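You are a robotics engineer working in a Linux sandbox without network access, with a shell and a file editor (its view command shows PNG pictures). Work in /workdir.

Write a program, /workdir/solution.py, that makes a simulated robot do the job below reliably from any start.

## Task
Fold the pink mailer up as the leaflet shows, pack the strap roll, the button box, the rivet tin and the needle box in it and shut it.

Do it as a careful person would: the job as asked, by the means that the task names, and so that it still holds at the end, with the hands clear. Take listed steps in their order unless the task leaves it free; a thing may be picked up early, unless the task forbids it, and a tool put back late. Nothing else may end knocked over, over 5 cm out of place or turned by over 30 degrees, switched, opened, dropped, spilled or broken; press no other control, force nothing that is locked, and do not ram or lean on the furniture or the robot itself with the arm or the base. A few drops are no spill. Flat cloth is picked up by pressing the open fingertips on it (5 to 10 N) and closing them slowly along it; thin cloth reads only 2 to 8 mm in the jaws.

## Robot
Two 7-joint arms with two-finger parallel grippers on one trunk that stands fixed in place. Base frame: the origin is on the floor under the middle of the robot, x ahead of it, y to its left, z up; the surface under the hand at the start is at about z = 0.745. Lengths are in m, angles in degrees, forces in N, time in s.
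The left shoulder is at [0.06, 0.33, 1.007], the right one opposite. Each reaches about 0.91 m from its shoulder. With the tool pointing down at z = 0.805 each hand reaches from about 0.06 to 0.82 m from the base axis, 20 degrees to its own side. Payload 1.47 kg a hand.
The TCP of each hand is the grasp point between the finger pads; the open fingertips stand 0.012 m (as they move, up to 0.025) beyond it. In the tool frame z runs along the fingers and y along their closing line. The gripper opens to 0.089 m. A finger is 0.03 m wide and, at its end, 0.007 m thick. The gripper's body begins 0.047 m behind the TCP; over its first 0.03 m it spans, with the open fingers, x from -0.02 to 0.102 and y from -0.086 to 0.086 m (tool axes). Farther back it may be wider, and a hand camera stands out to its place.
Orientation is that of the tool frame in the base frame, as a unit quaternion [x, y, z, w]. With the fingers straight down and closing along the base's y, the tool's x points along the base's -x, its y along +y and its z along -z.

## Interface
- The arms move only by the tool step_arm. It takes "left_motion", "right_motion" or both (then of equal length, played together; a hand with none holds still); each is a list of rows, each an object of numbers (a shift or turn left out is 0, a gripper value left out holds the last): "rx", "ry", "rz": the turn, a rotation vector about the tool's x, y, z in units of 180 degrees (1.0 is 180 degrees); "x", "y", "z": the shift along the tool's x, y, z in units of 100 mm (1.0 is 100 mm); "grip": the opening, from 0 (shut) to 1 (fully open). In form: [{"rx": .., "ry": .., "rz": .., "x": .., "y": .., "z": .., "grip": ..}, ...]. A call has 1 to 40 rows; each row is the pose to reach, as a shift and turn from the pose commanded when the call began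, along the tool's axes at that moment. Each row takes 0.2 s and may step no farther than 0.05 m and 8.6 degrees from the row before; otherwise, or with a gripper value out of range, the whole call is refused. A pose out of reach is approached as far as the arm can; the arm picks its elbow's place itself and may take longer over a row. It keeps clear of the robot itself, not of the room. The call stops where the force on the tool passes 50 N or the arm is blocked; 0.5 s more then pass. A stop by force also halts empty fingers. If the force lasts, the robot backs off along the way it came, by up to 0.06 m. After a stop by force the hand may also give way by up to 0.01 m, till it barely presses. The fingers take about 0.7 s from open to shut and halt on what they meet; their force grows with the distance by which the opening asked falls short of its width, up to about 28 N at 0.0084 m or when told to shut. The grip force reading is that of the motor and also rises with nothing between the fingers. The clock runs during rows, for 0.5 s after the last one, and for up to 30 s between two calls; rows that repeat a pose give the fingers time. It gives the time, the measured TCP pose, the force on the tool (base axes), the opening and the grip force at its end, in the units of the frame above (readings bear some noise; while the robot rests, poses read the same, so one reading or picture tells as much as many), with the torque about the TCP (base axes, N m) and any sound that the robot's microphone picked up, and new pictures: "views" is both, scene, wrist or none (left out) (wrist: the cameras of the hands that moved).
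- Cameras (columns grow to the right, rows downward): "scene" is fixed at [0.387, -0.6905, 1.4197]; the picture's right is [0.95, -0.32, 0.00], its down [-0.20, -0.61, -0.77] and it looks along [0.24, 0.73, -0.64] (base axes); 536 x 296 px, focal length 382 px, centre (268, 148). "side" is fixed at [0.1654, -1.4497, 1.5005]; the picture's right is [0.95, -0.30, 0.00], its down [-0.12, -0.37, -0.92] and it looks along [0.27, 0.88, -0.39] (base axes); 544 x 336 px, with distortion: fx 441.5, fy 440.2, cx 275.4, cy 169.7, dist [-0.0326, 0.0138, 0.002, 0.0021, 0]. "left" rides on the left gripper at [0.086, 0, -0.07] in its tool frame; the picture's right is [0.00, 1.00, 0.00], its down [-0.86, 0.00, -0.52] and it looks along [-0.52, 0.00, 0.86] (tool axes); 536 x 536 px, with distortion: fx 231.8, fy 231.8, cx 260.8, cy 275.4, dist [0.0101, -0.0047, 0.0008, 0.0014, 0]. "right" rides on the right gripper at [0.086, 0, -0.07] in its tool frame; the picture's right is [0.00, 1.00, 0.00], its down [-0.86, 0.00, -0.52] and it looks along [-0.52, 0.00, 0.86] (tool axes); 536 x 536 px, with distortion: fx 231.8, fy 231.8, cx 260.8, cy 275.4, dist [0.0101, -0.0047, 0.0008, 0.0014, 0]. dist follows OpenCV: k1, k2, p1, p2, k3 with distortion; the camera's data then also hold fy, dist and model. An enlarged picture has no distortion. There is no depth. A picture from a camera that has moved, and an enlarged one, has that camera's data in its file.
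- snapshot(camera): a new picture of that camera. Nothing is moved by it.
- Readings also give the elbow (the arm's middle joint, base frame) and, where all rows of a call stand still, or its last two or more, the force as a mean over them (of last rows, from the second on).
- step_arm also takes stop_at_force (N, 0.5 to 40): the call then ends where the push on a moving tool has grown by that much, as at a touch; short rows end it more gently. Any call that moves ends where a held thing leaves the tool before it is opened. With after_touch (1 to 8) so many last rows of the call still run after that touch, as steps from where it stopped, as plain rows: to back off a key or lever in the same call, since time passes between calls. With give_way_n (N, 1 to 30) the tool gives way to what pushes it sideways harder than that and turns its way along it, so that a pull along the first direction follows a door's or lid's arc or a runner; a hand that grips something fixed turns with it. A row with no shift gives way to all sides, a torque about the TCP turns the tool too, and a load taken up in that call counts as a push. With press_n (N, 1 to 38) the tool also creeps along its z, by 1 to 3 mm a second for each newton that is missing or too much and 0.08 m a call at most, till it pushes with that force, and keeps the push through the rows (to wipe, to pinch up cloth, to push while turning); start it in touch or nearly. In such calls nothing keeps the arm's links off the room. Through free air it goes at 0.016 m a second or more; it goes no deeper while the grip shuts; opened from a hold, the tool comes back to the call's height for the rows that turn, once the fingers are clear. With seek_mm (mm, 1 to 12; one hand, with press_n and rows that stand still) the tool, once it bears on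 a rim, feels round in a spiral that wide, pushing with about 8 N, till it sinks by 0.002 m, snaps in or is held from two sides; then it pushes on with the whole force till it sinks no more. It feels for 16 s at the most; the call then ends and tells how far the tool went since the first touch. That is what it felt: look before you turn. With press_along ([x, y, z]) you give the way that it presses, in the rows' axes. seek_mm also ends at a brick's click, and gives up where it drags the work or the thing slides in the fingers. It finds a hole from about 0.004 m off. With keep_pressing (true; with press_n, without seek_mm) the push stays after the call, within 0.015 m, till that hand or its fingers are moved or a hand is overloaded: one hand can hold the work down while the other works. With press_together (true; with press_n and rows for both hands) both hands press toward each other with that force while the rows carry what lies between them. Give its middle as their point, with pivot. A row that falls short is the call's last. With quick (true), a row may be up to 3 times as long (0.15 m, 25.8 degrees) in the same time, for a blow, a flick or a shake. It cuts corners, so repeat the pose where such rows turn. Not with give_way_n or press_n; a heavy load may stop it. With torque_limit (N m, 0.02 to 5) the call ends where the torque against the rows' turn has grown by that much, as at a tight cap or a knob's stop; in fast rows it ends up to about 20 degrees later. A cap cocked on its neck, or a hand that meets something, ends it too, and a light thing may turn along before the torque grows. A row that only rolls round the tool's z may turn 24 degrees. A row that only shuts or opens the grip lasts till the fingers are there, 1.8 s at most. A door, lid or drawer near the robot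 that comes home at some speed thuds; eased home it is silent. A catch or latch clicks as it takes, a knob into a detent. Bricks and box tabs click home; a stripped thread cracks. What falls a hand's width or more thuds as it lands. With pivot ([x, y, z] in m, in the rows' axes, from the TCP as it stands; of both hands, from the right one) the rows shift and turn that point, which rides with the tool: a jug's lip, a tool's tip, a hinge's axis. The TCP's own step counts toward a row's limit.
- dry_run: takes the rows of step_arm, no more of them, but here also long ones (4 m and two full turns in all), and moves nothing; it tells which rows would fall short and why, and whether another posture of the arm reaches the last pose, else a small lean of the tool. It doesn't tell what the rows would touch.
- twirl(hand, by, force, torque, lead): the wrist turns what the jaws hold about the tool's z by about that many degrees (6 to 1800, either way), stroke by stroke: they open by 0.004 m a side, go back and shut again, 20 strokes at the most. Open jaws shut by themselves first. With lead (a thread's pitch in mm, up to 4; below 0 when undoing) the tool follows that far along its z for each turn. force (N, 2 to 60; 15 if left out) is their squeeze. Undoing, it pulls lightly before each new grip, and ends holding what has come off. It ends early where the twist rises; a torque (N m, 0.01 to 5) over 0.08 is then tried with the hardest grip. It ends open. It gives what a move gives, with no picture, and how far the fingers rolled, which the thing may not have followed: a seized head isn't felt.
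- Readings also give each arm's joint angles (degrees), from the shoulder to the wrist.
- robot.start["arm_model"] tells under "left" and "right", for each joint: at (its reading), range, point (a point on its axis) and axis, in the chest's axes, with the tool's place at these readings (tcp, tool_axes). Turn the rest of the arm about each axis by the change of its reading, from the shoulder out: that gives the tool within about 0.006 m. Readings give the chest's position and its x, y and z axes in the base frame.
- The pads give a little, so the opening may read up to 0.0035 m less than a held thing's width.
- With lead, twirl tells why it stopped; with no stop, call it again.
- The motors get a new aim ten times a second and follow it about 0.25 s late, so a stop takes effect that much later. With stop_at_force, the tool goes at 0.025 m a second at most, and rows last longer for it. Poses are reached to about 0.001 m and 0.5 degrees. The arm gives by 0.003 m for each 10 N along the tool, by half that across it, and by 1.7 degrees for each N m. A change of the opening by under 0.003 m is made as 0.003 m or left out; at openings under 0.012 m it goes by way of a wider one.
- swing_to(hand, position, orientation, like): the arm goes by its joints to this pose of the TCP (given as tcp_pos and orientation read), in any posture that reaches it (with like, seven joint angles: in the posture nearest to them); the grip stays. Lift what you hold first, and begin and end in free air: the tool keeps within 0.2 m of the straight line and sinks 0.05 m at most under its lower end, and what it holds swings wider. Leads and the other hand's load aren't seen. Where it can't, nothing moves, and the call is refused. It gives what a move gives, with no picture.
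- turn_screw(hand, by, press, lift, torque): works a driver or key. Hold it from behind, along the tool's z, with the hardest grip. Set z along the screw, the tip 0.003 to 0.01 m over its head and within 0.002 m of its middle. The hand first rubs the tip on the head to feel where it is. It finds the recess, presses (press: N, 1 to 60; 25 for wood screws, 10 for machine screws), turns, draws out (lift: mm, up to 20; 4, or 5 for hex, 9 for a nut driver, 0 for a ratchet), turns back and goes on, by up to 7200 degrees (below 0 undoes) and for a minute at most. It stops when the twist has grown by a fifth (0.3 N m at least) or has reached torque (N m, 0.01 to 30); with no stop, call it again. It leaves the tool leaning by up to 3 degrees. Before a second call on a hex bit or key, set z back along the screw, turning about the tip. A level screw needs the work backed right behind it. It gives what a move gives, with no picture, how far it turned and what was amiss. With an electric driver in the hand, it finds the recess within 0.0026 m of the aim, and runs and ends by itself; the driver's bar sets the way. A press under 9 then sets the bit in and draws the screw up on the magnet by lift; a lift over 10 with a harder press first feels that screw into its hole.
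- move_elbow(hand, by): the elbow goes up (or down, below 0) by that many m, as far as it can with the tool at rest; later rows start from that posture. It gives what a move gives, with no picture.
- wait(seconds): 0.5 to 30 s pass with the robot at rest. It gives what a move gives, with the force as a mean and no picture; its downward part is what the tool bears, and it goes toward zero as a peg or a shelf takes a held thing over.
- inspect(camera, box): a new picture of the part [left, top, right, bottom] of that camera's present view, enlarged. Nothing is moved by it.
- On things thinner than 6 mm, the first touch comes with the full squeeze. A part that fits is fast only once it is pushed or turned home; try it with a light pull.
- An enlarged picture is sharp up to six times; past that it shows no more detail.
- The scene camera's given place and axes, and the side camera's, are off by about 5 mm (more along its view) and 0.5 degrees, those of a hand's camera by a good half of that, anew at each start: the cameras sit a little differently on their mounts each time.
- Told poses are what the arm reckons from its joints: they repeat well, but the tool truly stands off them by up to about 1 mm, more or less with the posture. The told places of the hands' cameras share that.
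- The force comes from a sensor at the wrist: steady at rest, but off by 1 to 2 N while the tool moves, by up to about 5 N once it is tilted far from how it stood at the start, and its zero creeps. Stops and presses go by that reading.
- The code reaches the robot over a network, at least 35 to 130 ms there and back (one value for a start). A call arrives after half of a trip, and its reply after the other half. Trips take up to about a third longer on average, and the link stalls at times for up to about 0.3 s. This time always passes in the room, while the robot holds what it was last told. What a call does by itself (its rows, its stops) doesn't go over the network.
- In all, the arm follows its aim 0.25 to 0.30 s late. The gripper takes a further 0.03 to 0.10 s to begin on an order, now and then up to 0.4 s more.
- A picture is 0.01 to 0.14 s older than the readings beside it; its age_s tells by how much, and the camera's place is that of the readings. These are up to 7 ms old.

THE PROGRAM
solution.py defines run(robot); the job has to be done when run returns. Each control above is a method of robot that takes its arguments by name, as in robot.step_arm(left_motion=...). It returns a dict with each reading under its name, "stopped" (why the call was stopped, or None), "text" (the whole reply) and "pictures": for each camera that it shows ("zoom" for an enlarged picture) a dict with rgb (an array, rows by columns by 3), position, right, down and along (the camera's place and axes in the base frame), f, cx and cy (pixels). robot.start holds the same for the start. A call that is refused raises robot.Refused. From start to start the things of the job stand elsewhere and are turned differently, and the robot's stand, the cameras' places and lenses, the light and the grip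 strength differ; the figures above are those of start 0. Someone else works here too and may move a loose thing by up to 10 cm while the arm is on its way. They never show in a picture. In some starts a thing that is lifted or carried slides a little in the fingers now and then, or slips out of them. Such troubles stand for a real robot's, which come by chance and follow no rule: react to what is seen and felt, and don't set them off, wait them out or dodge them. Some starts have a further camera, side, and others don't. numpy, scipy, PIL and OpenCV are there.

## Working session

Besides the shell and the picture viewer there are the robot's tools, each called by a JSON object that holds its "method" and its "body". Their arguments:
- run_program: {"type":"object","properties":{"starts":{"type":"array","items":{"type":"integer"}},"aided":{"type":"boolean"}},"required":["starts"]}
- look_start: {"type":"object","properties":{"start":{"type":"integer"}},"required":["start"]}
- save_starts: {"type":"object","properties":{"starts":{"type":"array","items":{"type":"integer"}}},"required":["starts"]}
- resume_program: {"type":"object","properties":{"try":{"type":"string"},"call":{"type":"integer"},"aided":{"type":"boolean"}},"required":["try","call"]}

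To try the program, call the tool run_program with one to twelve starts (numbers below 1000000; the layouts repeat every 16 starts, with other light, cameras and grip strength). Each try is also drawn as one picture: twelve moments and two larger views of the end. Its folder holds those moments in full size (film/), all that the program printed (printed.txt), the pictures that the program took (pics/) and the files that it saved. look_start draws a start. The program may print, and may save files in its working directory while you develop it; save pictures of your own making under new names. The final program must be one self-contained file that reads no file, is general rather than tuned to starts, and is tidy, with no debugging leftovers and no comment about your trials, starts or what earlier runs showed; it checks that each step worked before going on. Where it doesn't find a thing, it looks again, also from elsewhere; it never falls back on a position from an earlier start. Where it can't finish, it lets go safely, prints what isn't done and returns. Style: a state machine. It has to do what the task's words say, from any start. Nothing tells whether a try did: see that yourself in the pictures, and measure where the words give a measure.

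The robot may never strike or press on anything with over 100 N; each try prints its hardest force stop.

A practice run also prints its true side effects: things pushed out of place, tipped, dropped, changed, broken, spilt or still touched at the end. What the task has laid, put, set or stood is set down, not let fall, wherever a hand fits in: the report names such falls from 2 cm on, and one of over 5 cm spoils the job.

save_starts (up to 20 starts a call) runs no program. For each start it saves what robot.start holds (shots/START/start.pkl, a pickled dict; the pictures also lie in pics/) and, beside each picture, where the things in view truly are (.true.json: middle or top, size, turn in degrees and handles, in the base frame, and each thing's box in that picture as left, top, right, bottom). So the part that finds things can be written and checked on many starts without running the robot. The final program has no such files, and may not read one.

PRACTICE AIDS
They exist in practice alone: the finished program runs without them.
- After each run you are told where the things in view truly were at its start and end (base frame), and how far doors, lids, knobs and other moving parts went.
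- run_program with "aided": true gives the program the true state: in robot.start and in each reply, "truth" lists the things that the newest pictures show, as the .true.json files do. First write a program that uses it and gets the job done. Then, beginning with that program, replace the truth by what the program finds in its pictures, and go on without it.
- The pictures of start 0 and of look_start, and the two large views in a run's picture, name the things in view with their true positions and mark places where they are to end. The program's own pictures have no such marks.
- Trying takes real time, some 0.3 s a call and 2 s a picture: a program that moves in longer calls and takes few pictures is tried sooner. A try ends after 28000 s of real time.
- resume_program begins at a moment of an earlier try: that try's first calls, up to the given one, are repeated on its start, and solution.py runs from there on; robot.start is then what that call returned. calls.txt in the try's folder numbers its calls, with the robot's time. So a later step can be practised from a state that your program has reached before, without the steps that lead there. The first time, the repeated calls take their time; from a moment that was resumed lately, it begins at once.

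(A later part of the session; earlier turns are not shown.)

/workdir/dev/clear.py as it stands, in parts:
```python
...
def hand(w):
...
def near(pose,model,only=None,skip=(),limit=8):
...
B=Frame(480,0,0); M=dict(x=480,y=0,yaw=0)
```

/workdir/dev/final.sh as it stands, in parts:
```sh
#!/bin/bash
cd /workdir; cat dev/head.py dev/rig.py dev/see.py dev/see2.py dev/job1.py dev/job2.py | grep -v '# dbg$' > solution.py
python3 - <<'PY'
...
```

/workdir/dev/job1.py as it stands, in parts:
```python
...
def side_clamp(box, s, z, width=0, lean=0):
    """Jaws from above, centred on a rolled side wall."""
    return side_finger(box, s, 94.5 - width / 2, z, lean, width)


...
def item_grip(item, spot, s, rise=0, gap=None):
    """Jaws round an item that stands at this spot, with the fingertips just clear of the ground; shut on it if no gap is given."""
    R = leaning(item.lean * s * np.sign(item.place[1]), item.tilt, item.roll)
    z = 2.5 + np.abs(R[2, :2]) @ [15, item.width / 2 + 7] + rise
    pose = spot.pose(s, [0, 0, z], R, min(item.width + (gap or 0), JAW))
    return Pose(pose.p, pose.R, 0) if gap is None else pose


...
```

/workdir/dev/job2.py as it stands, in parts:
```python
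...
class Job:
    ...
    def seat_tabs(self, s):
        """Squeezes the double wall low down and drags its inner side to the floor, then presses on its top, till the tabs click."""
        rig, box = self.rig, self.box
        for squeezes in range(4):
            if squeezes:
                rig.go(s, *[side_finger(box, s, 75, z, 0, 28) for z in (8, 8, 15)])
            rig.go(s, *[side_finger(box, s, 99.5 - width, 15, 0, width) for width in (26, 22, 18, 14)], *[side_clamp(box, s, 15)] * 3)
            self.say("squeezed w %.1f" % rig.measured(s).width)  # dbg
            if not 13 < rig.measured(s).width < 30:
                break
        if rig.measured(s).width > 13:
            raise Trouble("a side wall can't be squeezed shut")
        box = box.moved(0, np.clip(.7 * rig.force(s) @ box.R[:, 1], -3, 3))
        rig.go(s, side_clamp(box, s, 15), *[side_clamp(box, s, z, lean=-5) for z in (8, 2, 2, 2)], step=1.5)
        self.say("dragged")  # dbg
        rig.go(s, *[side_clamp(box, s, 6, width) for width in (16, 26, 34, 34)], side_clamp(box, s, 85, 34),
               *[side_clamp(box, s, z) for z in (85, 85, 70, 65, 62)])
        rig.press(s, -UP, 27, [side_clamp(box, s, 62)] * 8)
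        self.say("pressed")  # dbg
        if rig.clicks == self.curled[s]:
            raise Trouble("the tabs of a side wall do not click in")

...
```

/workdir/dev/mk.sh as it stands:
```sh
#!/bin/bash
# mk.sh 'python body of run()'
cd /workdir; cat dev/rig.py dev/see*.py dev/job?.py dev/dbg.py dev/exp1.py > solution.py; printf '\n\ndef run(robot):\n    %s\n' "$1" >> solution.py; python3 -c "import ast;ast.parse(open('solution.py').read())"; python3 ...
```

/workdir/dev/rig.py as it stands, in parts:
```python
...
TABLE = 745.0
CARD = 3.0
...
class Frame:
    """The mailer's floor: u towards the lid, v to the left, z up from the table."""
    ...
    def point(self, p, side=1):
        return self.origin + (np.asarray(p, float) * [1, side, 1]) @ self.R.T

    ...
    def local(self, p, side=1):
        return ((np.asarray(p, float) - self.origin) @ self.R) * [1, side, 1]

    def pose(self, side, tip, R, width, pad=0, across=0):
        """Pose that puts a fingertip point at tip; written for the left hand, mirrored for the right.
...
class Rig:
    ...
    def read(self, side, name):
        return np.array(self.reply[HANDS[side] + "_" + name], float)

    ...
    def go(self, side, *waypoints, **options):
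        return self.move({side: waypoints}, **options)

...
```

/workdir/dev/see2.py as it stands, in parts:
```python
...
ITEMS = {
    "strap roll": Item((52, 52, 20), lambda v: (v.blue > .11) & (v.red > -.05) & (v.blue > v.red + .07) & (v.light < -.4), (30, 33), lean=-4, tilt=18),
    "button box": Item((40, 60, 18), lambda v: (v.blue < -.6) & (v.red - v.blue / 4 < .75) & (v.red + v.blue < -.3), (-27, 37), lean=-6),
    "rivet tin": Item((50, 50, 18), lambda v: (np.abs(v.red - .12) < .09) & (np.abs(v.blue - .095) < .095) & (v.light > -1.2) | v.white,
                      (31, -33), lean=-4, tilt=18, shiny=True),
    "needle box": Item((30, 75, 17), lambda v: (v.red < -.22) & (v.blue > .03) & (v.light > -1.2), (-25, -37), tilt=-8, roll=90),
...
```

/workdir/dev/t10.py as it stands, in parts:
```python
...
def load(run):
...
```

```bash
cd /workdir; for d in runs/07[1-4]*; do [ -f $d/log.txt ] && echo "$(basename $d): $(grep -h 'set down' $d/log.txt | sed -E 's/.*set down ([-0-9.]+) w ([0-9.]+).*/\1(\2)/' | tr '\n' ' ') $(grep -h 'in box' $d/log.txt | sed -E 's/.*in box ([a-z]).*\[\(\[([^]]*)\].*/\1 \2;/' | tr -d '.' | tr '\n' ' ')"; done; echo;  for d in runs/076*; do echo "$(basename $d): $(grep -h 'set down' $d/log.txt | sed -E 's/.*set down ([-0-9.]+) w ([0-9.]+).*/\1(\2)/' | tr '\n' ' ') $(grep -h 'in box' $d/log.txt | sed -E 's/.*in box ([a-z]).*\[\(\[([^]]*)\].*/\1 \2;/' | tr -d '.' | tr '\n' ' ')"; done; grep -n "ITEMS = " -A7 dev/old/see2_075.py | cut -c1-50,120-220
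```

```text
071_start103: -0.1(60.0) 0.2(30.0) -0.9(52.0) 0.2(49.2)  456 in box button box [-196  39    3 ] 13[array([-20,  39,  12])] | lfe=90 li=88 lo=90 lt=91 rfe=90 ri=86 ro=90 rt=93 | 486 -21 746 y4 t0 | L 00 02 -04 R 01 02 -04  456 in box needle box [-132 -376   3 ] 24[array([-13, -37,  11])] | lfe=90 li=88 lo=90 lt=91 rfe=90 ri=86 ro=90 rt=93 | 486 -21 746 y4 t0 | L 00 02 -04 R 01 02 -04  456 in box strap roll [324 375  3 ] 13[array([33, 37, 13])] | lfe=90 li=88 lo=90 lt=91 rfe=90 ri=86 ro=90 rt=93 | 486 -21 746 y4 t0 | L 00 02 -04 R 01 02 -04  456 in box rivet tin [ 255 -355   3 ] 51[array([ 33, -33,  12])] | lfe=90 li=88 lo=90 lt=91 rfe=90 ri=86 ro=90 rt=93 | 486 -21 746 y4 t0 | L 00 02 -04 R 01 02 -04  
071_start110: -0.6(59.9) 4.9(29.1) -1.0(52.4) 7.5(49.3)  454 in box button box [-22   367   3 ] 13[array([-22,  36,  12])] | lfe=90 li=86 lo=90 lt=93 rfe=90 ri=86 ro=90 rt=94 | 496 68 746 y-5 t0 | L -06 -01 03 R 00 04 00  454 in box needle box [-153 -32    3 ] 20[array([-16, -34,  11])] | lfe=90 li=86 lo=90 lt=93 rfe=90 ri=86 ro=90 rt=94 | 496 68 746 y-5 t0 | L -06 -01 03 R 00 04 00  454 in box strap roll [315 316  3 ] 18[array([30, 30, 13])] | lfe=90 li=86 lo=90 lt=93 rfe=90 ri=86 ro=90 rt=94 | 496 68 746 y-5 t0 | L -06 -01 03 R 00 04 00  454 in box rivet tin [ 264 -308   3 ] 45[array([ 30, -33,  12])] | lfe=90 li=86 lo=90 lt=93 rfe=90 ri=86 ro=90 rt=94 | 496 68 746 y-5 t0 | L -06 -01 03 R 00 04 00  
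071_start117: 1.5(59.6) 3.6(29.6) -0.1(52.4) 0.3(49.6)  527 in box button box [-213  397   3 ] 12[array([-23,  39,  12])] | lfe=90 li=87 lo=90 lt=92 rfe=90 ri=88 ro=90 rt=91 | 494 11 746 y5 t0 | L -05 07 -03 R -02 05 02  527 in box needle box [-137 -374   3 ] 22[array([-15, -38,  11])] | lfe=90 li=87 lo=90 lt=92 rfe=90 ri=88 ro=90 rt=91 | 494 11 746 y5 t0 | L -05 07 -03 R -02 05 02  527 in box strap roll [338 383  3 ] 11[array([32, 37, 13])] | lfe=90 li=87 lo=90 lt=92 rfe=90 ri=88 ro=90 rt=91 | 494 11 746 y5 t0 | L -05 07 -03 R -02 05 02  527 in box rivet tin [ 258 -35    3 ] 45[array([ 32, -34,  12])] | lfe=90 li=87 lo=90 lt=92 rfe=90 ri=88 ro=90 rt=91 | 494 11 746 y5 t0 | L -05 07 -03 R -02 05 02  
071_start124: -0.6(59.9) 0.2(30.1) -0.6(52.4) 6.8(49.7)  502 in box button box [-223  36    3 ] 16[array([-23,  35,  12])] | lfe=90 li=86 lo=90 lt=93 rfe=90 ri=86 ro=90 rt=93 | 496 86 746 y-3 t0 | L -04 -03 05 R -04 -02 -04  502 in box needle box [-131 -303   3 ] 20[array([-14, -33,  11])] | lfe=90 li=86 lo=90 lt=93 rfe=90 ri=86 ro=90 rt=93 | 496 86 746 y-3 t0 | L -04 -03 05 R -04 -02 -04  502 in box strap roll [301 31   3 ] 11[array([30, 30, 13])] | lfe=90 li=86 lo=90 lt=93 rfe=90 ri=86 ro=90 rt=93 | 496 86 746 y-3 t0 | L -04 -03 05 R -04 -02 -04  502 in box rivet tin [ 264 -306   3 ] 48[array([ 31, -33,  12])] | lfe=90 li=86 lo=90 lt=93 rfe=90 ri=86 ro=90 rt=93 | 496 86 746 y-3 t0 | L -04 -03 05 R -04 -02 -04  
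071_start127: 1.5(59.7)  
071_start145: 0.3(59.8) -0.6(30.1) -0.6(52.2) 5.6(49.3)  450 in box button box [-247  362   3 ] 12[array([-23,  37,  12])] | lfe=90 li=86 lo=90 lt=93 rfe=90 ri=88 ro=90 rt=91 | 451 14 746 y4 t0 | L 00 04 -02 R 04 02 01  450 in box needle box [-163 -362   3 ] 22[array([-15, -35,  11])] | lfe=90 li=86 lo=90 lt=93 rfe=90 ri=88 ro=90 rt=91 | 451 14 746 y4 t0 | L 00 04 -02 R 04 02 01  450 in box strap roll [31  314  3 ] 10[array([33, 33, 13])] | lfe=90 li=86 lo=90 lt=93 rfe=90 ri=88 ro=90 rt=91 | 451 14 746 y4 t0 | L 00 04 -02 R 04 02 01  450 in box rivet tin [ 247 -354   3 ] 49[array([ 33, -32,  12])] | lfe=90 li=86 lo=90 lt=93 rfe=90 ri=88 ro=90 rt=91 | 451 14 746 y4 t0 | L 00 04 -02 R 04 02 01  
071_start153: 1.5(60.0) -0.5(30.1) 0.4(52.5) -0.7(49.6)  445 in box button box [-255  40    3 ] 14[array([-25,  39,  12])] | lfe=90 li=86 lo=90 lt=93 rfe=90 ri=86 ro=90 rt=93 | 490 15 746 y8 t0 | L 03 -05 -02 R 01 -03 -01  445 in box needle box [-137 -385   3 ] 25[array([-13, -39,  11])] | lfe=90 li=86 lo=90 lt=93 rfe=90 ri=86 ro=90 rt=93 | 490 15 746 y8 t0 | L 03 -05 -02 R 01 -03 -01  445 in box strap roll [272 391  3 ] 09[array([28, 38, 13])] | lfe=90 li=86 lo=90 lt=93 rfe=90 ri=86 ro=90 rt=93 | 490 15 746 y8 t0 | L 03 -05 -02 R 01 -03 -01  445 in box rivet tin [ 259 -343   3 ] 52[array([ 33, -32,  12])] | lfe=90 li=86 lo=90 lt=93 rfe=90 ri=86 ro=90 rt=93 | 490 15 746 y8 t0 | L 03 -05 -02 R 01 -03 -01  
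071_start154: 1.2(60.0) -1.1(30.0) -0.2(52.0) 6.7(49.6)  645 in box button box [-234  327   3 ] 09[array([-23,  35,  12])] | lfe=90 li=86 lo=90 lt=93 rfe=90 ri=86 ro=90 rt=93 | 461 8 746 y1 t0 | L 03 -02 03 R 01 04 -05  645 in box needle box [-148 -369   3 ] 20[array([-15, -35,  11])] | lfe=90 li=86 lo=90 lt=93 rfe=90 ri=86 ro=90 rt=93 | 461 8 746 y1 t0 | L 03 -02 03 R 01 04 -05  645 in box strap roll [282 289  3 ] 06[array([29, 31, 13])] | lfe=90 li=86 lo=90 lt=93 rfe=90 ri=86 ro=90 rt=93 | 461 8 746 y1 t0 | L 03 -02 03 R 01 04 -05  645 in box rivet tin [ 249 -366   3 ] 50[array([ 32, -32,  12])] | lfe=90 li=86 lo=90 lt=93 rfe=90 ri=86 ro=90 rt=93 | 461 8 746 y1 t0 | L 03 -02 03 R 01 04 -05  
071_start16: 0.2(59.9) -0.3(30.0) -1.2(52.1) 6.6(49.3)  468 in box button box [-231  359   3 ] 14[array([-23,  37,  12])] | lfe=90 li=86 lo=90 lt=93 rfe=90 ri=88 ro=90 rt=91 | 489 70 746 y-5 t0 | L 03 00 -02 R 04 03 -02  468 in box needle box [-137 -319   3 ] 19[array([-14, -33,  11])] | lfe=90 li=86 lo=90 lt=93 rfe=90 ri=88 ro=90 rt=91 | 489 70 746 y-5 t0 | L 03 00 -02 R 04 03 -02  468 in box strap roll [293 322  3 ] 16[array([30, 32, 13])] | lfe=90 li=86 lo=90 lt=93 rfe=90 ri=88 ro=90 rt=91 | 489 70 746 y-5 t0 | L 03 00 -02 R 04 03 -02  468 in box rivet tin [ 285 -315   3 ] 46[array([ 32, -33,  12])] | lfe=90 li=86 lo=90 lt=93 rfe=90 ri=88 ro=90 rt=91 | 489 70 746 y-5 t0 | L 03 00 -02 R 04 03 -02  
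071_start21: 3.1(59.5) 0.4(30.1) -0.6(52.5) -0.5(49.6)  453 in box button box [-262  402   3 ] 14[array([-24,  39,  12])] | lfe=90 li=86 lo=90 lt=93 rfe=90 ri=88 ro=90 rt=91 | 484 12 746 y5 t0 | L 06 00 -08 R -05 01 02  453 in box needle box [-163 -35    3 ] 23[array([-14, -36,  11])] | lfe=90 li=86 lo=90 lt=93 rfe=90 ri=88 ro=90 rt=91 | 484 12 746 y5 t0 | L 06 00 -08 R -05 01 02  453 in box strap roll [273 382  3 ] 08[array([30, 36, 13])] | lfe=90 li=86 lo=90 lt=93 rfe=90 ri=88 ro=90 rt=91 | 484 12 746 y5 t0 | L 06 00 -08 R -05 01 02  453 in box rivet tin [ 222 -344   3 ] 47[array([ 31, -34,  12])] | lfe=90 li=86 lo=90 lt=93 rfe=90 ri=88 ro=90 rt=91 | 484 12 746 y5 t0 | L 06 00 -08 R -05 01 02  
071_start25: 0.0(60.0) 0.0(29.9) -0.7(52.4) 0.5(49.6)  480 in box button box [-189  347   3 ] 10[array([-20,  37,  12])] | lfe=90 li=86 lo=90 lt=93 rfe=90 ri=86 ro=90 rt=93 | 492 9 746 y6 t0 | L 04 -01 01 R 02 -02 -03  480 in box needle box [-141 -369   3 ] 20[array([-15, -34,  11])] | lfe=90 li=86 lo=90 lt=93 rfe=90 ri=86 ro=90 rt=93 | 492 9 746 y6 t0 | L 04 -01 01 R 02 -02 -03  480 in box strap roll [312 343  3 ] 10[array([30, 36, 13])] | lfe=90 li=86 lo=90 lt=93 rfe=90 ri=86 ro=90 rt=93 | 492 9 746 y6 t0 | L 04 -01 01 R 02 -02 -03  480 in box rivet tin [ 246 -375   3 ] 43[array([ 30, -35,  12])] | lfe=90 li=86 lo=90 lt=93 rfe=90 ri=86 ro=90 rt=93 | 492 9 746 y6 t0 | L 04 -01 01 R 02 -02 -03  
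071_start31: 5.0(59.2) -0.2(29.9) -0.7(51.9) -0.5(49.3)  454 in box button box [-245  379   3 ] 09[array([-25,  38,  12])] | lfe=90 li=86 lo=90 lt=93 rfe=90 ri=89 ro=90 rt=90 | 492 0 746 y5 t0 | L 04 -03 04 R 01 05 00  454 in box needle box [-151 -368   3 ] 25[array([-16, -35,  11])] | lfe=90 li=86 lo=90 lt=93 rfe=90 ri=89 ro=90 rt=90 | 492 0 746 y5 t0 | L 04 -03 04 R 01 05 00  454 in box strap roll [282 363  3 ] 10[array([28, 37, 13])] | lfe=90 li=86 lo=90 lt=93 rfe=90 ri=89 ro=90 rt=90 | 492 0 746 y5 t0 | L 04 -03 04 R 01 05 00  454 in box rivet tin [ 24  -357   3 ] 42[array([ 30, -34,  12])] | lfe=90 li=86 lo=90 lt=93 rfe=90 ri=89 ro=90 rt=90 | 492 0 746 y5 t0 | L 04 -03 04 R 01 05 00  
072_start154:  
073_start154:  
074_start127: 0.4(29.6) -0.4(52.0) -0.2(49.1)  526 in box button box [-186  366   3 ] 12[array([-20,  37,  12])] | lfe=90 li=86 lo=90 lt=93 rfe=90 ri=87 ro=90 rt=93 | 503 6 746 y4 t0 | L -08 01 -06 R 01 -02 -02  526 in box needle box [-15  -379   3 ] 20[array([-17, -38,  11])] | lfe=90 li=86 lo=90 lt=93 rfe=90 ri=87 ro=90 rt=93 | 503 6 746 y4 t0 | L -08 01 -06 R 01 -02 -02  526 in box strap roll [326 363  3 ] 06[array([32, 36, 13])] | lfe=90 li=86 lo=90 lt=93 rfe=90 ri=87 ro=90 rt=93 | 503 6 746 y4 t0 | L -08 01 -06 R 01 -02 -02  526 in box rivet tin [ 254 -354   3 ] 44[array([ 31, -33,  12])] | lfe=90 li=86 lo=90 lt=93 rfe=90 ri=87 ro=90 rt=93 | 503 6 746 y4 t0 | L -08 01 -06 R 01 -02 -02  

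076_start117: -2.0(52.4) 4.3(59.2) -0.6(49.2) -1.3(30.8)  530 in box strap roll [343 373  3 ] 10[array([34, 36, 13])] | lfe=90 li=86 lo=90 lt=94 rfe=90 ri=86 ro=90 rt=93 | 497 14 746 y3 t0 | L -04 07 -04 R -01 06 -05  530 in box button box [-243  396   3 ] 10[array([-25,  39,  12])] | lfe=90 li=86 lo=90 lt=94 rfe=90 ri=86 ro=90 rt=93 | 497 14 746 y3 t0 | L -04 07 -04 R -01 06 -05  530 in box rivet tin [ 28  -355   3 ] 50[array([ 34, -34,  12])] | lfe=90 li=86 lo=90 lt=94 rfe=90 ri=86 ro=90 rt=93 | 497 14 746 y3 t0 | L -04 07 -04 R -01 06 -05  530 in box needle box [-225 -394   3 ] 19[array([-24, -40,  11])] | lfe=90 li=86 lo=90 lt=94 rfe=90 ri=86 ro=90 rt=93 | 497 14 746 y3 t0 | L -04 07 -04 R -01 06 -05  
076_start124: 2.1(51.7) 1.0(59.9) 6.1(49.7) 0.1(30.8)  448 in box strap roll [305 309  3 ] 13[array([30, 30, 13])] | lfe=90 li=87 lo=90 lt=92 rfe=90 ri=88 ro=90 rt=92 | 492 87 746 y-4 t0 | L -02 -06 01 R 00 01 -04  448 in box button box [-229  35    3 ] 13[array([-23,  34,  12])] | lfe=90 li=87 lo=90 lt=92 rfe=90 ri=88 ro=90 rt=92 | 492 87 746 y-4 t0 | L -02 -06 01 R 00 01 -04  448 in box rivet tin [ 29  -296   3 ] 52[array([ 35, -32,  12])] | lfe=90 li=87 lo=90 lt=92 rfe=90 ri=88 ro=90 rt=92 | 492 87 746 y-4 t0 | L -02 -06 01 R 00 01 -04  448 in box needle box [-225 -34    3 ] 21[array([-23, -37,  11])] | lfe=90 li=87 lo=90 lt=92 rfe=90 ri=88 ro=90 rt=92 | 492 87 746 y-4 t0 | L -02 -06 01 R 00 01 -04  
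076_start127: -0.0(52.0) 3.5(59.2) -0.3(49.1) -0.6(30.8)  458 in box strap roll [361 356  3 ] 08[array([35, 35, 13])] | lfe=90 li=86 lo=90 lt=93 rfe=90 ri=87 ro=90 rt=92 | 495 2 746 y2 t0 | L -04 -03 -04 R 00 -02 -01  458 in box button box [-194  366   3 ] 11[array([-21,  37,  12])] | lfe=90 li=86 lo=90 lt=93 rfe=90 ri=87 ro=90 rt=92 | 495 2 746 y2 t0 | L -04 -03 -04 R 00 -02 -01  458 in box rivet tin [ 291 -369   3 ] 49[array([ 35, -34,  12])] | lfe=90 li=86 lo=90 lt=93 rfe=90 ri=87 ro=90 rt=92 | 495 2 746 y2 t0 | L -04 -03 -04 R 00 -02 -01  458 in box needle box [-23  -391   3 ] 21[array([-24, -38,  11])] | lfe=90 li=86 lo=90 lt=93 rfe=90 ri=87 ro=90 rt=92 | 495 2 746 y2 t0 | L -04 -03 -04 R 00 -02 -01  
076_start154: 1.1(52.0) -0.7(60.0) 6.8(49.6) 0.5(30.4)  451 in box strap roll [272 289  3 ] 07[array([28, 30, 13])] | lfe=90 li=86 lo=90 lt=93 rfe=90 ri=89 ro=90 rt=90 | 458 0 746 y7 t0 | L 00 02 -01 R 03 06 -05  451 in box button box [-299  332   3 ] 10[array([-30,  35,  12])] | lfe=90 li=86 lo=90 lt=93 rfe=90 ri=89 ro=90 rt=90 | 458 0 746 y7 t0 | L 00 02 -01 R 03 06 -05  451 in box rivet tin [ 268 -364   3 ] 51[array([ 34, -32,  12])] | lfe=90 li=86 lo=90 lt=93 rfe=90 ri=89 ro=90 rt=90 | 458 0 746 y7 t0 | L 00 02 -01 R 03 06 -05  451 in box needle box [-238 -375   3 ] 22[array([-24, -36,  11])] | lfe=90 li=86 lo=90 lt=93 rfe=90 ri=89 ro=90 rt=90 | 458 0 746 y7 t0 | L 00 02 -01 R 03 06 -05  
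076_start200: -0.8(52.5) -0.7(60.0) 7.8(49.6) -0.3(30.7)  455 in box strap roll [289 305  3 ] 07[array([28, 31, 13])] | lfe=90 li=86 lo=90 lt=94 rfe=90 ri=89 ro=90 rt=90 | 497 -24 746 y7 t0 | L -06 11 03 R 02 -01 02  455 in box button box [-243  346   3 ] 10[array([-26,  36,  12])] | lfe=90 li=86 lo=90 lt=94 rfe=90 ri=89 ro=90 rt=90 | 497 -24 746 y7 t0 | L -06 11 03 R 02 -01 02  455 in box rivet tin [ 285 -376   3 ] 59[array([ 34, -34,  12])] | lfe=90 li=86 lo=90 lt=94 rfe=90 ri=89 ro=90 rt=90 | 497 -24 746 y7 t0 | L -06 11 03 R 02 -01 02  455 in box needle box [-217 -377   3 ] 20[array([-24, -36,  11])] | lfe=90 li=86 lo=90 lt=94 rfe=90 ri=89 ro=90 rt=90 | 497 -24 746 y7 t0 | L -06 11 03 R 02 -01 02  
076_start201: 0.7(52.4) -1.1(60.0) 6.9(49.8) -0.5(30.8)  449 in box strap roll [305 303  3 ] 08[array([30, 32, 13])] | lfe=90 li=87 lo=90 lt=92 rfe=90 ri=88 ro=90 rt=92 | 493 10 746 y7 t0 | L 04 -01 10 R 09 -03 -03  449 in box button box [-268  329   3 ] 10[array([-28,  36,  12])] | lfe=90 li=87 lo=90 lt=92 rfe=90 ri=88 ro=90 rt=92 | 493 10 746 y7 t0 | L 04 -01 10 R 09 -03 -03  449 in box rivet tin [ 282 -368   3 ] 45[array([ 34, -33,  12])] | lfe=90 li=87 lo=90 lt=92 rfe=90 ri=88 ro=90 rt=92 | 493 10 746 y7 t0 | L 04 -01 10 R 09 -03 -03  449 in box needle box [-236 -376   3 ] 23[array([-24, -35,  11])] | lfe=90 li=87 lo=90 lt=92 rfe=90 ri=88 ro=90 rt=92 | 493 10 746 y7 t0 | L 04 -01 10 R 09 -03 -03  
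076_start203: 2.0(52.0) 0.4(59.6) -0.5(49.6) 3.4(29.2)  440 in box strap roll [274 351  3 ] 11[array([29, 37, 13])] | lfe=90 li=87 lo=90 lt=92 rfe=90 ri=88 ro=90 rt=91 | 488 -114 746 y3 t0 | L 01 -02 01 R -01 04 -03  440 in box button box [-282  353   3 ] 10[array([-27,  37,  12])] | lfe=90 li=87 lo=90 lt=92 rfe=90 ri=88 ro=90 rt=91 | 488 -114 746 y3 t0 | L 01 -02 01 R -01 04 -03  440 in box rivet tin [ 255 -405   3 ] 65[array([ 34, -34,  12])] | lfe=90 li=87 lo=90 lt=92 rfe=90 ri=88 ro=90 rt=91 | 488 -114 746 y3 t0 | L 01 -02 01 R -01 04 -03  440 in box needle box [-268 -398   3 ] 29[array([-26, -37,  11])] | lfe=90 li=87 lo=90 lt=92 rfe=90 ri=88 ro=90 rt=91 | 488 -114 746 y3 t0 | L 01 -02 01 R -01 04 -03  
076_start204: 0.8(52.5) -2.7(60.3) -0.4(49.6) -0.3(30.7)  441 in box strap roll [284 368  3 ] 16[array([29, 37, 13])] | lfe=90 li=86 lo=90 lt=93 rfe=90 ri=86 ro=90 rt=93 | 500 83 746 y-6 t0 | L -01 -01 00 R -02 01 00  441 in box button box [-273  381   3 ] 16[array([-27,  39,  12])] | lfe=90 li=86 lo=90 lt=93 rfe=90 ri=86 ro=90 rt=93 | 500 83 746 y-6 t0 | L -01 -01 00 R -02 01 00  441 in box rivet tin [ 296 -323   3 ] 48[array([ 34, -33,  12])] | lfe=90 li=86 lo=90 lt=93 rfe=90 ri=86 ro=90 rt=93 | 500 83 746 y-6 t0 | L -01 -01 00 R -02 01 00  441 in box needle box [-244 -364   3 ] 19[array([-25, -36,  11])] | lfe=90 li=86 lo=90 lt=93 rfe=90 ri=86 ro=90 rt=93 | 500 83 746 y-6 t0 | L -01 -01 00 R -02 01 00  
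076_start205: 0.5(52.5) 0.9(60.1) -1.2(49.7) 0.6(30.4)  472 in box strap roll [318 36   3 ] 09[array([31, 36, 13])] | lfe=90 li=86 lo=90 lt=93 rfe=90 ri=88 ro=90 rt=91 | 493 -76 746 y6 t0 | L 08 04 01 R -03 -03 00  472 in box button box [-244  385   3 ] 15[array([-26,  39,  12])] | lfe=90 li=86 lo=90 lt=93 rfe=90 ri=88 ro=90 rt=91 | 493 -76 746 y6 t0 | L 08 04 01 R -03 -03 00  472 in box rivet tin [ 284 -375   3 ] 58[array([ 35, -34,  12])] | lfe=90 li=86 lo=90 lt=93 rfe=90 ri=88 ro=90 rt=91 | 493 -76 746 y6 t0 | L 08 04 01 R -03 -03 00  472 in box needle box [-219 -38    3 ] 26[array([-23, -38,  11])] | lfe=90 li=86 lo=90 lt=93 rfe=90 ri=88 ro=90 rt=91 | 493 -76 746 y6 t0 | L 08 04 01 R -03 -03 00  
076_start208: -1.4(52.0) -0.5(59.8) -0.3(49.3) 0.4(30.3)  511 in box strap roll [307 377  3 ] 12[array([30, 36, 13])] | lfe=90 li=88 lo=90 lt=92 rfe=90 ri=87 ro=90 rt=92 | 493 69 746 y0 t0 | L 06 03 07 R -06 -04 -01  511 in box button box [-26  39   3] 16[array([-27,  38,  12])] | lfe=90 li=88 lo=90 lt=92 rfe=90 ri=87 ro=90 rt=92 | 493 69 746 y0 t0 | L 06 03 07 R -06 -04 -01  511 in box rivet tin [ 297 -305   3 ] 45[array([ 34, -33,  12])] | lfe=90 li=88 lo=90 lt=92 rfe=90 ri=87 ro=90 rt=92 | 493 69 746 y0 t0 | L 06 03 07 R -06 -04 -01  511 in box needle box [-231 -339   3 ] 19[array([-24, -36,  11])] | lfe=90 li=88 lo=90 lt=92 rfe=90 ri=87 ro=90 rt=92 | 493 69 746 y0 t0 | L 06 03 07 R -06 -04 -01  
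076_start210: 2.0(51.7) 0.7(59.6) -0.0(49.1) 0.8(30.4)  459 in box strap roll [288 375  3 ] 14[array([29, 37, 13])] | lfe=90 li=88 lo=90 lt=92 rfe=90 ri=88 ro=90 rt=92 | 492 44 746 y0 t0 | L 06 00 04 R 09 -01 04  459 in box button box [-274  376   3 ] 15[array([-27,  38,  12])] | lfe=90 li=88 lo=90 lt=92 rfe=90 ri=88 ro=90 rt=92 | 492 44 746 y0 t0 | L 06 00 04 R 09 -01 04  459 in box rivet tin [ 283 -307   3 ] 49[array([ 34, -33,  12])] | lfe=90 li=88 lo=90 lt=92 rfe=90 ri=88 ro=90 rt=92 | 492 44 746 y0 t0 | L 06 00 04 R 09 -01 04  459 in box needle box [-242 -362   3 ] 19[array([-24, -37,  11])] | lfe=90 li=88 lo=90 lt=92 rfe=90 ri=88 ro=90 rt=92 | 492 44 746 y0 t0 | L 06 00 04 R 09 -01 04  
076_start211: -0.6(52.4) 1.5(59.5) -0.1(49.6) 2.5(30.0)  458 in box strap roll [297 372  3 ] 14[array([30, 37, 13])] | lfe=90 li=87 lo=90 lt=92 rfe=90 ri=86 ro=90 rt=93 | 483 -76 746 y5 t0 | L -03 -10 -01 R -01 -01 -02  458 in box button box [-266  381   3 ] 14[array([-26,  38,  12])] | lfe=90 li=87 lo=90 lt=92 rfe=90 ri=86 ro=90 rt=93 | 483 -76 746 y5 t0 | L -03 -10 -01 R -01 -01 -02  458 in box rivet tin [ 265 -364   3 ] 61[array([ 34, -33,  12])] | lfe=90 li=87 lo=90 lt=92 rfe=90 ri=86 ro=90 rt=93 | 483 -76 746 y5 t0 | L -03 -10 -01 R -01 -01 -02  458 in box needle box [-23  -394   3 ] 25[array([-24, -39,  11])] | lfe=90 li=87 lo=90 lt=92 rfe=90 ri=86 ro=90 rt=93 | 483 -76 746 y5 t0 | L -03 -10 -01 R -01 -01 -02  
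22:ITEMS = {
23-    "button box": Item((40, 60, 18), lambda v:  (-22, 37), lean=-6),
24-    "needle box": Item((30, 75, 17), lambda v: -4, roll=90),
25-    "strap roll": Item((52, 52, 20), lambda v:  -.4), (30, 33), lean=-4, tilt=18),
26-    "rivet tin": Item((50, 50, 18), lambda v: (t > -1.2) | v.white,
27-                      (30, -33), lean=-4, tilt=
28-}
29-TRAY = TABLE + 5
```

```bash
cd /workdir; python3 - <<'E'
import pickle,numpy as np
for n in (200,205):
  f=open(f'runs/076_start{n}/spy.pkl','rb'); out=[]
  while True:
    try: out.append(pickle.load(f))
    except EOFError: break
  print(n)
  for c in out:
    if 'stow' in c['where']:
        print(c['t'],c['name'],c['where'][0],str(c['stopped'])[:110],c['f'],len(c['k'].get('left_motion',c['k'].get('right_motion',[]))))
E
```

```text
200
351.9 step_arm fly None [[0.1, 1.2, 0.3], [0.4, 0.6, 0.4]] 3
354.3 step_arm stow None [[0.1, 1.0, 0.0], [0.2, 0.5, 0.2]] 6
357.2 step_arm stow None [[-0.1, 1.2, 0.7], [0.2, 0.4, 0.4]] 11
358.0 step_arm lower None [[0.0, 1.3, 0.8], [0.2, 0.6, 0.3]] 1
360.4 step_arm lower stopped in row 8 (left hand): the force on the tool changed by as much as was asked; the commanded pose now li [[0.0, 1.0, 0.8], [0.2, 0.7, 0.3]] 8
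362.7 step_arm let_down None [[0.1, 0.9, 0.5], [0.2, 0.4, 0.6]] 6
363.9 step_arm stow None [[0.1, 0.9, 0.2], [0.1, 0.6, 0.5]] 3
365.4 step_arm fly None [[-0.2, 1.4, 0.9], [0.0, 0.7, 0.2]] 4
379.5 step_arm fly None [[-0.4, 0.5, -0.5], [0.0, 0.5, 0.1]] 12
382.6 step_arm stow None [[-0.4, 0.7, -0.5], [0.1, 0.6, 0.1]] 6
386.0 step_arm stow None [[-0.4, 0.8, -0.1], [0.1, 0.7, 0.0]] 10
386.9 step_arm lower None [[-0.4, 0.9, -0.3], [0.1, 0.5, 0.1]] 1
389.3 step_arm lower stopped in row 8 (left hand): the force on the tool changed by as much as was asked; the commanded pose now li [[-0.1, 0.7, 0.6], [-0.2, 0.3, 0.0]] 8
391.5 step_arm let_down None [[-0.6, 0.8, -0.1], [0.0, 0.5, 0.3]] 6
392.6 step_arm stow None [[-0.6, 1.3, -0.2], [0.4, 0.3, 0.3]] 2
394.2 step_arm fly None [[-0.3, 0.8, 0.0], [-0.1, 0.4, 0.3]] 4
408.8 step_arm fly None [[-0.4, 0.9, 0.2], [0.2, 0.9, -1.1]] 3
411.0 step_arm stow None [[-0.4, 0.5, 0.3], [0.1, 0.9, -0.3]] 6
413.9 step_arm stow None [[-0.6, 0.4, 0.4], [0.0, 1.2, -0.4]] 11
414.7 step_arm lower None [[-0.7, 0.6, 0.4], [0.1, 0.8, -0.5]] 1
416.7 step_arm lower stopped in row 7 (right hand): the force on the tool changed by as much as was asked; the commanded pose now l [[-0.8, 0.5, 0.4], [-0.1, 0.8, 0.6]] 8
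419.3 step_arm let_down None [[-0.7, 0.4, 0.4], [0.3, 0.4, 0.1]] 6
420.4 step_arm stow None [[-0.5, 0.4, 0.0], [-0.5, 0.3, -0.1]] 2
422.6 step_arm fly None [[-0.2, 0.5, 0.1], [0.0, 0.9, -0.2]] 4
434.1 step_arm fly None [[-0.4, 0.6, 0.3], [0.4, 0.6, 0.3]] 2
436.5 step_arm stow None [[-0.4, 0.6, 0.2], [0.2, 0.1, 0.0]] 6
439.2 step_arm stow None [[-0.4, 0.5, 0.2], [0.0, 0.3, 0.3]] 10
440.0 step_arm lower None [[-0.3, 0.5, 0.2], [0.3, 0.3, 0.2]] 1
442.4 step_arm lower stopped in row 8 (right hand): the force on the tool changed by as much as was asked; the commanded pose now l [[-0.3, 0.5, 0.2], [0.5, 0.2, 0.5]] 8
445.0 step_arm let_down None [[-0.3, 0.5, 0.0], [0.0, 0.1, 0.3]] 6
446.1 step_arm stow None [[-0.2, 0.3, 0.2], [0.2, 0.0, 0.4]] 2
447.5 step_arm fly None [[-0.5, 0.7, 0.3], [0.4, -0.2, 0.5]] 4
205
362.8 step_arm fly None [[0.9, -0.1, 0.4], [-0.7, -0.4, 0.1]] 4
365.3 step_arm stow None [[0.5, 0.1, 0.1], [-0.6, -0.3, -0.2]] 6
368.1 step_arm stow None [[0.7, -0.4, 0.4], [-0.5, -0.1, -0.2]] 11
369.0 step_arm lower None [[0.8, -0.2, 0.6], [-0.3, -0.2, -0.1]] 1
371.4 step_arm lower stopped in row 8 (left hand): the force on the tool changed by as much as was asked; the commanded pose now li [[1.0, 0.1, 0.7], [-0.3, -0.2, -0.2]] 8
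373.8 step_arm let_down None [[0.6, 0.4, 0.6], [-0.4, -0.2, -0.3]] 6
375.1 step_arm stow None [[0.8, -0.1, 0.9], [-0.3, -0.4, -0.3]] 3
377.3 step_arm fly None [[0.8, 0.2, 0.3], [-0.5, -0.2, -0.3]] 4
391.3 step_arm fly None [[0.7, 0.1, -0.2], [-0.4, -0.4, 0.1]] 9
394.4 step_arm stow None [[0.7, -0.1, 0.4], [-0.2, -0.2, -0.3]] 6
397.2 step_arm stow None [[0.2, 0.8, 0.4], [-0.3, -0.4, -0.2]] 10
398.8 step_arm lower None [[0.3, 0.4, 0.0], [-0.4, -0.4, -0.2]] 1
401.2 step_arm lower stopped in row 8 (left hand): the force on the tool changed by as much as was asked; the commanded pose now li [[0.2, 0.1, 1.3], [-0.3, -0.2, -0.1]] 8
403.3 step_arm let_down None [[0.7, -0.4, -0.1], [-0.1, -0.2, -0.2]] 6
404.5 step_arm stow None [[0.5, -0.2, 0.6], [-0.5, -0.3, -0.3]] 2
406.8 step_arm fly None [[0.7, 0.2, 0.5], [-0.3, -0.2, 0.0]] 4
424.4 step_arm fly None [[0.6, 0.3, 0.1], [-0.1, -0.3, -0.7]] 3
427.5 step_arm stow None [[0.8, 0.2, 0.4], [-0.3, -0.1, -0.5]] 6
431.1 step_arm stow None [[0.7, 0.0, 0.4], [-0.4, -0.4, -0.6]] 11
432.0 step_arm lower None [[0.6, 0.2, 0.8], [-0.3, -0.4, -0.6]] 1
434.5 step_arm lower stopped in row 8 (right hand): the force on the tool changed by as much as was asked; the commanded pose now l [[0.7, 0.1, 0.4], [-0.2, -0.2, -0.1]] 8
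437.5 step_arm let_down None [[0.7, 0.1, 0.0], [-0.4, 0.0, -0.3]] 6
439.6 step_arm stow None [[0.3, 0.1, 0.4], [-0.2, -0.1, -0.3]] 3
441.1 step_arm fly None [[0.7, 0.1, 0.2], [-0.2, -0.6, 0.3]] 4
452.0 step_arm fly None [[0.7, 0.3, 0.4], [-0.2, -0.3, -0.3]] 2
454.4 step_arm stow None [[0.7, -0.1, 0.4], [-0.3, -0.5, -0.4]] 6
457.1 step_arm stow None [[0.6, 0.2, 0.3], [-0.3, -0.3, -0.1]] 10
458.0 step_arm lower None [[0.7, 0.2, 0.4], [-0.3, -0.3, -0.3]] 1
460.4 step_arm lower stopped in row 8 (right hand): the force on the tool changed by as much as was asked; the commanded pose now l [[0.5, 0.3, 0.2], [-0.3, -0.3, 0.5]] 8
462.4 step_arm let_down None [[0.6, 0.1, 0.4], [-0.6, -0.2, -0.2]] 6
463.5 step_arm stow None [[0.9, 0.9, 0.3], [-0.3, -0.4, 0.2]] 2
465.2 step_arm fly None [[0.5, 0.3, 0.3], [-0.2, -0.2, -0.1]] 4
```

```bash
cd /workdir; cat > /tmp/c1.py <<'E'
import sys; sys.path.insert(0,'/workdir/dev')
from clear import *
m=dict(M,front=88,back=89,**{f'{h} {n}':a for h in('left','right') for n,a in(('outer',90),('top',92),('inner',87),('front ear',90),('back ear',90))})
def gap_to(pose,u,v,item):
    pts=np.vstack([pose.p+p@pose.R.T for p in hand(pose.width).values()]); L=B.local(pts); L=L[L[:,2]<3+item.size[2]+1]
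    return (np.hypot(L[:,0]-u,L[:,1]-v)-item.size[0]/2).min()
for name,s,places in(('strap roll',1,((30,33),(30,36),(30,38),(30,40))),('button box',1,((-27,37),)),('rivet tin',-1,((31,-33),(31,-35),(31,-37),(31,-39))),('needle box',-1,((-25,-37),))):
    it=ITEMS[name]
    for u,v in places:
        sp=Frame(*B.point([u,v,0])[:2],0,TABLE+CARD)
        for g in(0,8):
            p=item_grip(it,sp,s,0,g)
            print(name,(u,v),g,[r for r in near(p,m,limit=10) if 'table' not in r and 'floor' not in r], 'to strap@37 %.1f'%gap_to(p,30,37,ITEMS['strap roll']) if name=='rivet tin' else '')
E
python3 /tmp/c1.py
```

```text
(no output)
```

```bash
cd /workdir; ls -la /tmp/c1.py; tail -20 dev/fake.py; python3 /tmp/c1.py; echo rc $?; cat dev/fall.sh
```

```text
-rw-r--r-- 1 agent agent 960 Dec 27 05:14 /tmp/c1.py
    IT=ITEMPOS[i]; job.spots={n:Frame(*IT[n],750) for n in IT}; G['find_item']=lambda v,item,z=0:([Frame(*IT[n],750) for n in IT if G['ITEMS'][n] is item][0],1)
    exec(open('/workdir/dev/fakehooks.py').read(),dict(G,job=job,rob=rob,T=T))
    job.spread(BLANK[i][0]+25,BLANK[i][1],200)
    for roll in(90,165): job.rig.travel({s:[job.hover(s,-55,175,135,40,roll)]*2 for s in(1,-1)})
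    job.goal=Frame(float(os.environ.get('X',465 if BLANK[i][0]<440 else 495)),BLANK[i][1]*.88,0); job.worker=1 if BLANK[i][1]*.88>45 else -1
    if 'W' in os.environ: job.worker=int(os.environ['W'])
    state='front_wall'
    while state not in(until,'done') and hasattr(job,state): state=getattr(job,state)()
    return rob
if __name__=='__main__':
    for i in map(int,sys.argv[1:]):
        rob=run(i,os.environ.get('U','done')); L=rob.log; bad={}
        for e in L:
            for name,flag,val in(('wall',e['h']=='left' and e['ey']>WALL[i]-.09,1000*(e['ey']+.06-WALL[i])),('err',e['err']>2,e['err']),('lim',e['lim']<3,-e['lim']),('gap',e['gap']<.005,-1000*e['gap']),('jump',e['jump']>32,e['jump']),('low',e['ez']<.85,850-1000*e['ez'])):
                key=(e['where'],e['h'][0],name)
                if flag and (key not in bad or val>bad[key][0]): bad[key]=(val,e['q'].round().astype(int).tolist())
        print(i,'t=%.0f'%rob.t,'el',getattr(rob,'elbows',0),getattr(rob,'swings',''),*['%s J3 %d..%d sw %d..%d'%(h[0],*[f(e[k] if k=='sw' else e['q'][2] for e in L if e['h']==h) for k in('q','sw') for f in(min,max)]) for h in K],'maxy %.3f'%max(e['ey'] for e in L if e['h']=='left'),{n:c for n in('wall','err','lim','gap','jump','low') if (c:=sum(k[2]==n for k in bad))})
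        if os.environ.get('V'):
            for k,v in bad.items():
                if k[2] in os.environ['V'] or os.environ['V']=='1': print('    ',*k,'%.0f'%v[0],v[1])
rc 0
#!/bin/bash
export OMP_NUM_THREADS=1 OPENBLAS_NUM_THREADS=1; cd /workdir
python3 dev/fake.py 0 1 2 3 4 5 6 7 > /tmp/fa.txt 2>&1 & python3 dev/fake.py 8 9 10 11 12 13 14 15 > /tmp/fb.txt 2>&1; wait; cat /tmp/fa.txt /tmp/fb.txt | sed "s/'//g"
```

```bash
cd /workdir; ls /tmp/clear.py /tmp/*.py | head -50 | tr '\n' ' '; cp /tmp/c1.py dev/c1.py; python3 dev/c1.py
```

```text
/tmp/a.py /tmp/b.py /tmp/c.py /tmp/c1.py /tmp/c2.py /tmp/col.py /tmp/d.py /tmp/e.py /tmp/g.py /tmp/nat.py /tmp/pol.py /tmp/t.py ls: cannot access '/tmp/clear.py': No such file or directory
```

```bash
cd /workdir; sed -i 's/^from clear import \*/from clear import *\nfrom builtins import print/' dev/c1.py; python3 dev/c1.py
```

```text
strap roll (30, 33) 0 ['knuckle/left outer 7', 'knuckle/left top 3', 'knuckle/left inner 3', 'black/lid 8', 'cam/front 4'] 
strap roll (30, 33) 8 ['knuckle/left outer 5', 'knuckle/left top 1', 'knuckle/left inner 1', 'black/lid 8', 'cam/front 2'] 
strap roll (30, 36) 0 ['knuckle/left outer 5', 'knuckle/left top 1', 'knuckle/left inner 1', 'black/lid 8', 'cam/front 4'] 
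strap roll (30, 36) 8 ['knuckle/left outer 3', 'knuckle/left top 0', 'knuckle/left inner 0', 'black/lid 8', 'cam/front 2'] 
strap roll (30, 38) 0 ['knuckle/left outer 4', 'knuckle/left top 1', 'knuckle/left inner 1', 'black/lid 8', 'cam/front 4'] 
strap roll (30, 38) 8 ['knuckle/left outer 2', 'knuckle/left top -0', 'knuckle/left inner -0', 'black/lid 8', 'cam/front 2'] 
strap roll (30, 40) 0 ['knuckle/left outer 3', 'knuckle/left top 0', 'knuckle/left inner 0', 'black/lid 8', 'cam/front 4'] 
strap roll (30, 40) 8 ['knuckle/left outer 1', 'knuckle/left top 0', 'knuckle/left inner 0', 'black/lid 8', 'cam/front 2'] 
button box (-27, 37) 0 ['knuckle/left front ear 10', 'knuckle/left outer 8', 'knuckle/left top 4', 'knuckle/left inner 4'] 
button box (-27, 37) 8 ['knuckle/left front ear 7', 'knuckle/left outer 6', 'knuckle/left top 1', 'knuckle/left inner 1'] 
rivet tin (31, -33) 0 ['knuckle/right outer 8', 'knuckle/right top 4', 'knuckle/right inner 4', 'black/lid 7', 'cam/front 4'] to strap@37 9.8
rivet tin (31, -33) 8 ['knuckle/right outer 5', 'knuckle/right top 1', 'knuckle/right inner 1', 'black/lid 7', 'cam/front 2'] to strap@37 5.7
rivet tin (31, -35) 0 ['knuckle/right outer 6', 'knuckle/right top 2', 'knuckle/right inner 2', 'black/lid 7', 'cam/front 4'] to strap@37 11.8
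rivet tin (31, -35) 8 ['knuckle/right outer 4', 'knuckle/right top 1', 'knuckle/right inner 1', 'black/lid 7', 'cam/front 3'] to strap@37 7.6
rivet tin (31, -37) 0 ['knuckle/right outer 5', 'knuckle/right top 1', 'knuckle/right inner 1', 'black/lid 7', 'cam/front 4'] to strap@37 13.8
rivet tin (31, -37) 8 ['knuckle/right outer 3', 'knuckle/right top -0', 'knuckle/right inner -0', 'black/lid 7', 'cam/front 2'] to strap@37 9.6
rivet tin (31, -39) 0 ['knuckle/right outer 4', 'knuckle/right top 1', 'knuckle/right inner 1', 'black/lid 7', 'cam/front 4'] to strap@37 15.8
rivet tin (31, -39) 8 ['knuckle/right outer 2', 'knuckle/right top -1', 'knuckle/right inner -1', 'black/lid 7', 'cam/front 2'] to strap@37 11.6
needle box (-25, -37) 0 ['knuckle/front 4'] 
needle box (-25, -37) 8 ['f-/front 10', 'knuckle/front 3', 'knuckle/back 9', 'knuckle/lid 8'] 
```

```bash
cd /workdir; python3 - <<'E'
import re
p='dev/job2.py'; s=open(p).read()
a="rig.go(s, *[side_clamp(box, s, 6, width) for width in (16, 26, 34, 34)], side_clamp(box, s, 85, 34),"
b="rig.go(s, *[side_clamp(box, s, 8, width) for width in (0, 0, 0, 16, 26, 34, 34)], side_clamp(box, s, 85, 34),"
assert a in s; open(p,'w').write(s.replace(a,b))
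p='dev/see2.py'; s=open(p).read()
assert "(30, 33)" in s and "(31, -33)" in s
open(p,'w').write(s.replace("(30, 33)","(30, 35)").replace("(31, -33)","(32, -35)"))
E
bash dev/fall.sh | cut -c1-170 | head -20; bash dev/mk.sh 'drive(robot)'
```

```text
0 t=452 el 2 [34, 37] l J3 -27..69 sw -11..57 r J3 -19..45 sw -8..16 maxy 0.577 {lim: 1, jump: 1}
1 t=459 el 5 [3, 40] l J3 -30..24 sw -13..12 r J3 -52..72 sw -15..62 maxy 0.413 {lim: 1}
2 t=460 el 8 [41, 26] l J3 -45..71 sw -12..58 r J3 -45..51 sw -14..15 maxy 0.581 {lim: 1}
3 t=464 el 5 [40, 2, 74] l J3 -43..162 sw -31..42 r J3 -27..69 sw -7..57 maxy 0.406 {lim: 1, jump: 2}
4 t=457 el 3 [53, 79] l J3 -33..45 sw -13..16 r J3 -28..69 sw -6..58 maxy 0.378 {lim: 1, jump: 1}
5 t=457 el 4 [70, 46] l J3 -39..45 sw -11..17 r J3 -29..70 sw -6..60 maxy 0.411 {lim: 1, jump: 1}
6 t=456 el 2 [99, 12] l J3 -40..20 sw -16..13 r J3 -23..68 sw -6..55 maxy 0.343 {lim: 3}
7 t=457 el 3 [43, 7] l J3 -32..65 sw -15..20 r J3 -28..69 sw -6..58 maxy 0.380 {lim: 1, jump: 1}
8 t=458 el 4 [62, 12] l J3 -43..40 sw -12..18 r J3 -27..69 sw -13..58 maxy 0.394 {lim: 1}
9 t=455 el 1 [24, 47] l J3 -13..35 sw -7..12 r J3 -30..70 sw -4..60 maxy 0.399 {lim: 1}
10 t=460 el 6 [7, 23] l J3 -35..23 sw -10..13 r J3 -51..72 sw -14..61 maxy 0.418 {lim: 1}
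11 t=457 el 3 [40, 6] l J3 -37..26 sw -15..15 r J3 -23..68 sw -11..56 maxy 0.364 {lim: 2}
12 t=456 el 3 [29, 3] l J3 -27..38 sw -9..14 r J3 -30..70 sw -4..61 maxy 0.383 {lim: 1}
13 t=458 el 4 [75, 3] l J3 -43..84 sw -12..36 r J3 -26..69 sw -7..57 maxy 0.379 {lim: 1}
14 t=454 el 3 [14, 41] l J3 -26..68 sw -12..57 r J3 -35..28 sw -13..10 maxy 0.581 {lim: 1}
15 t=455 el 2 [16, 20] l J3 -25..54 sw -11..13 r J3 -29..70 sw -6..60 maxy 0.370 {lim: 1, jump: 1}
```

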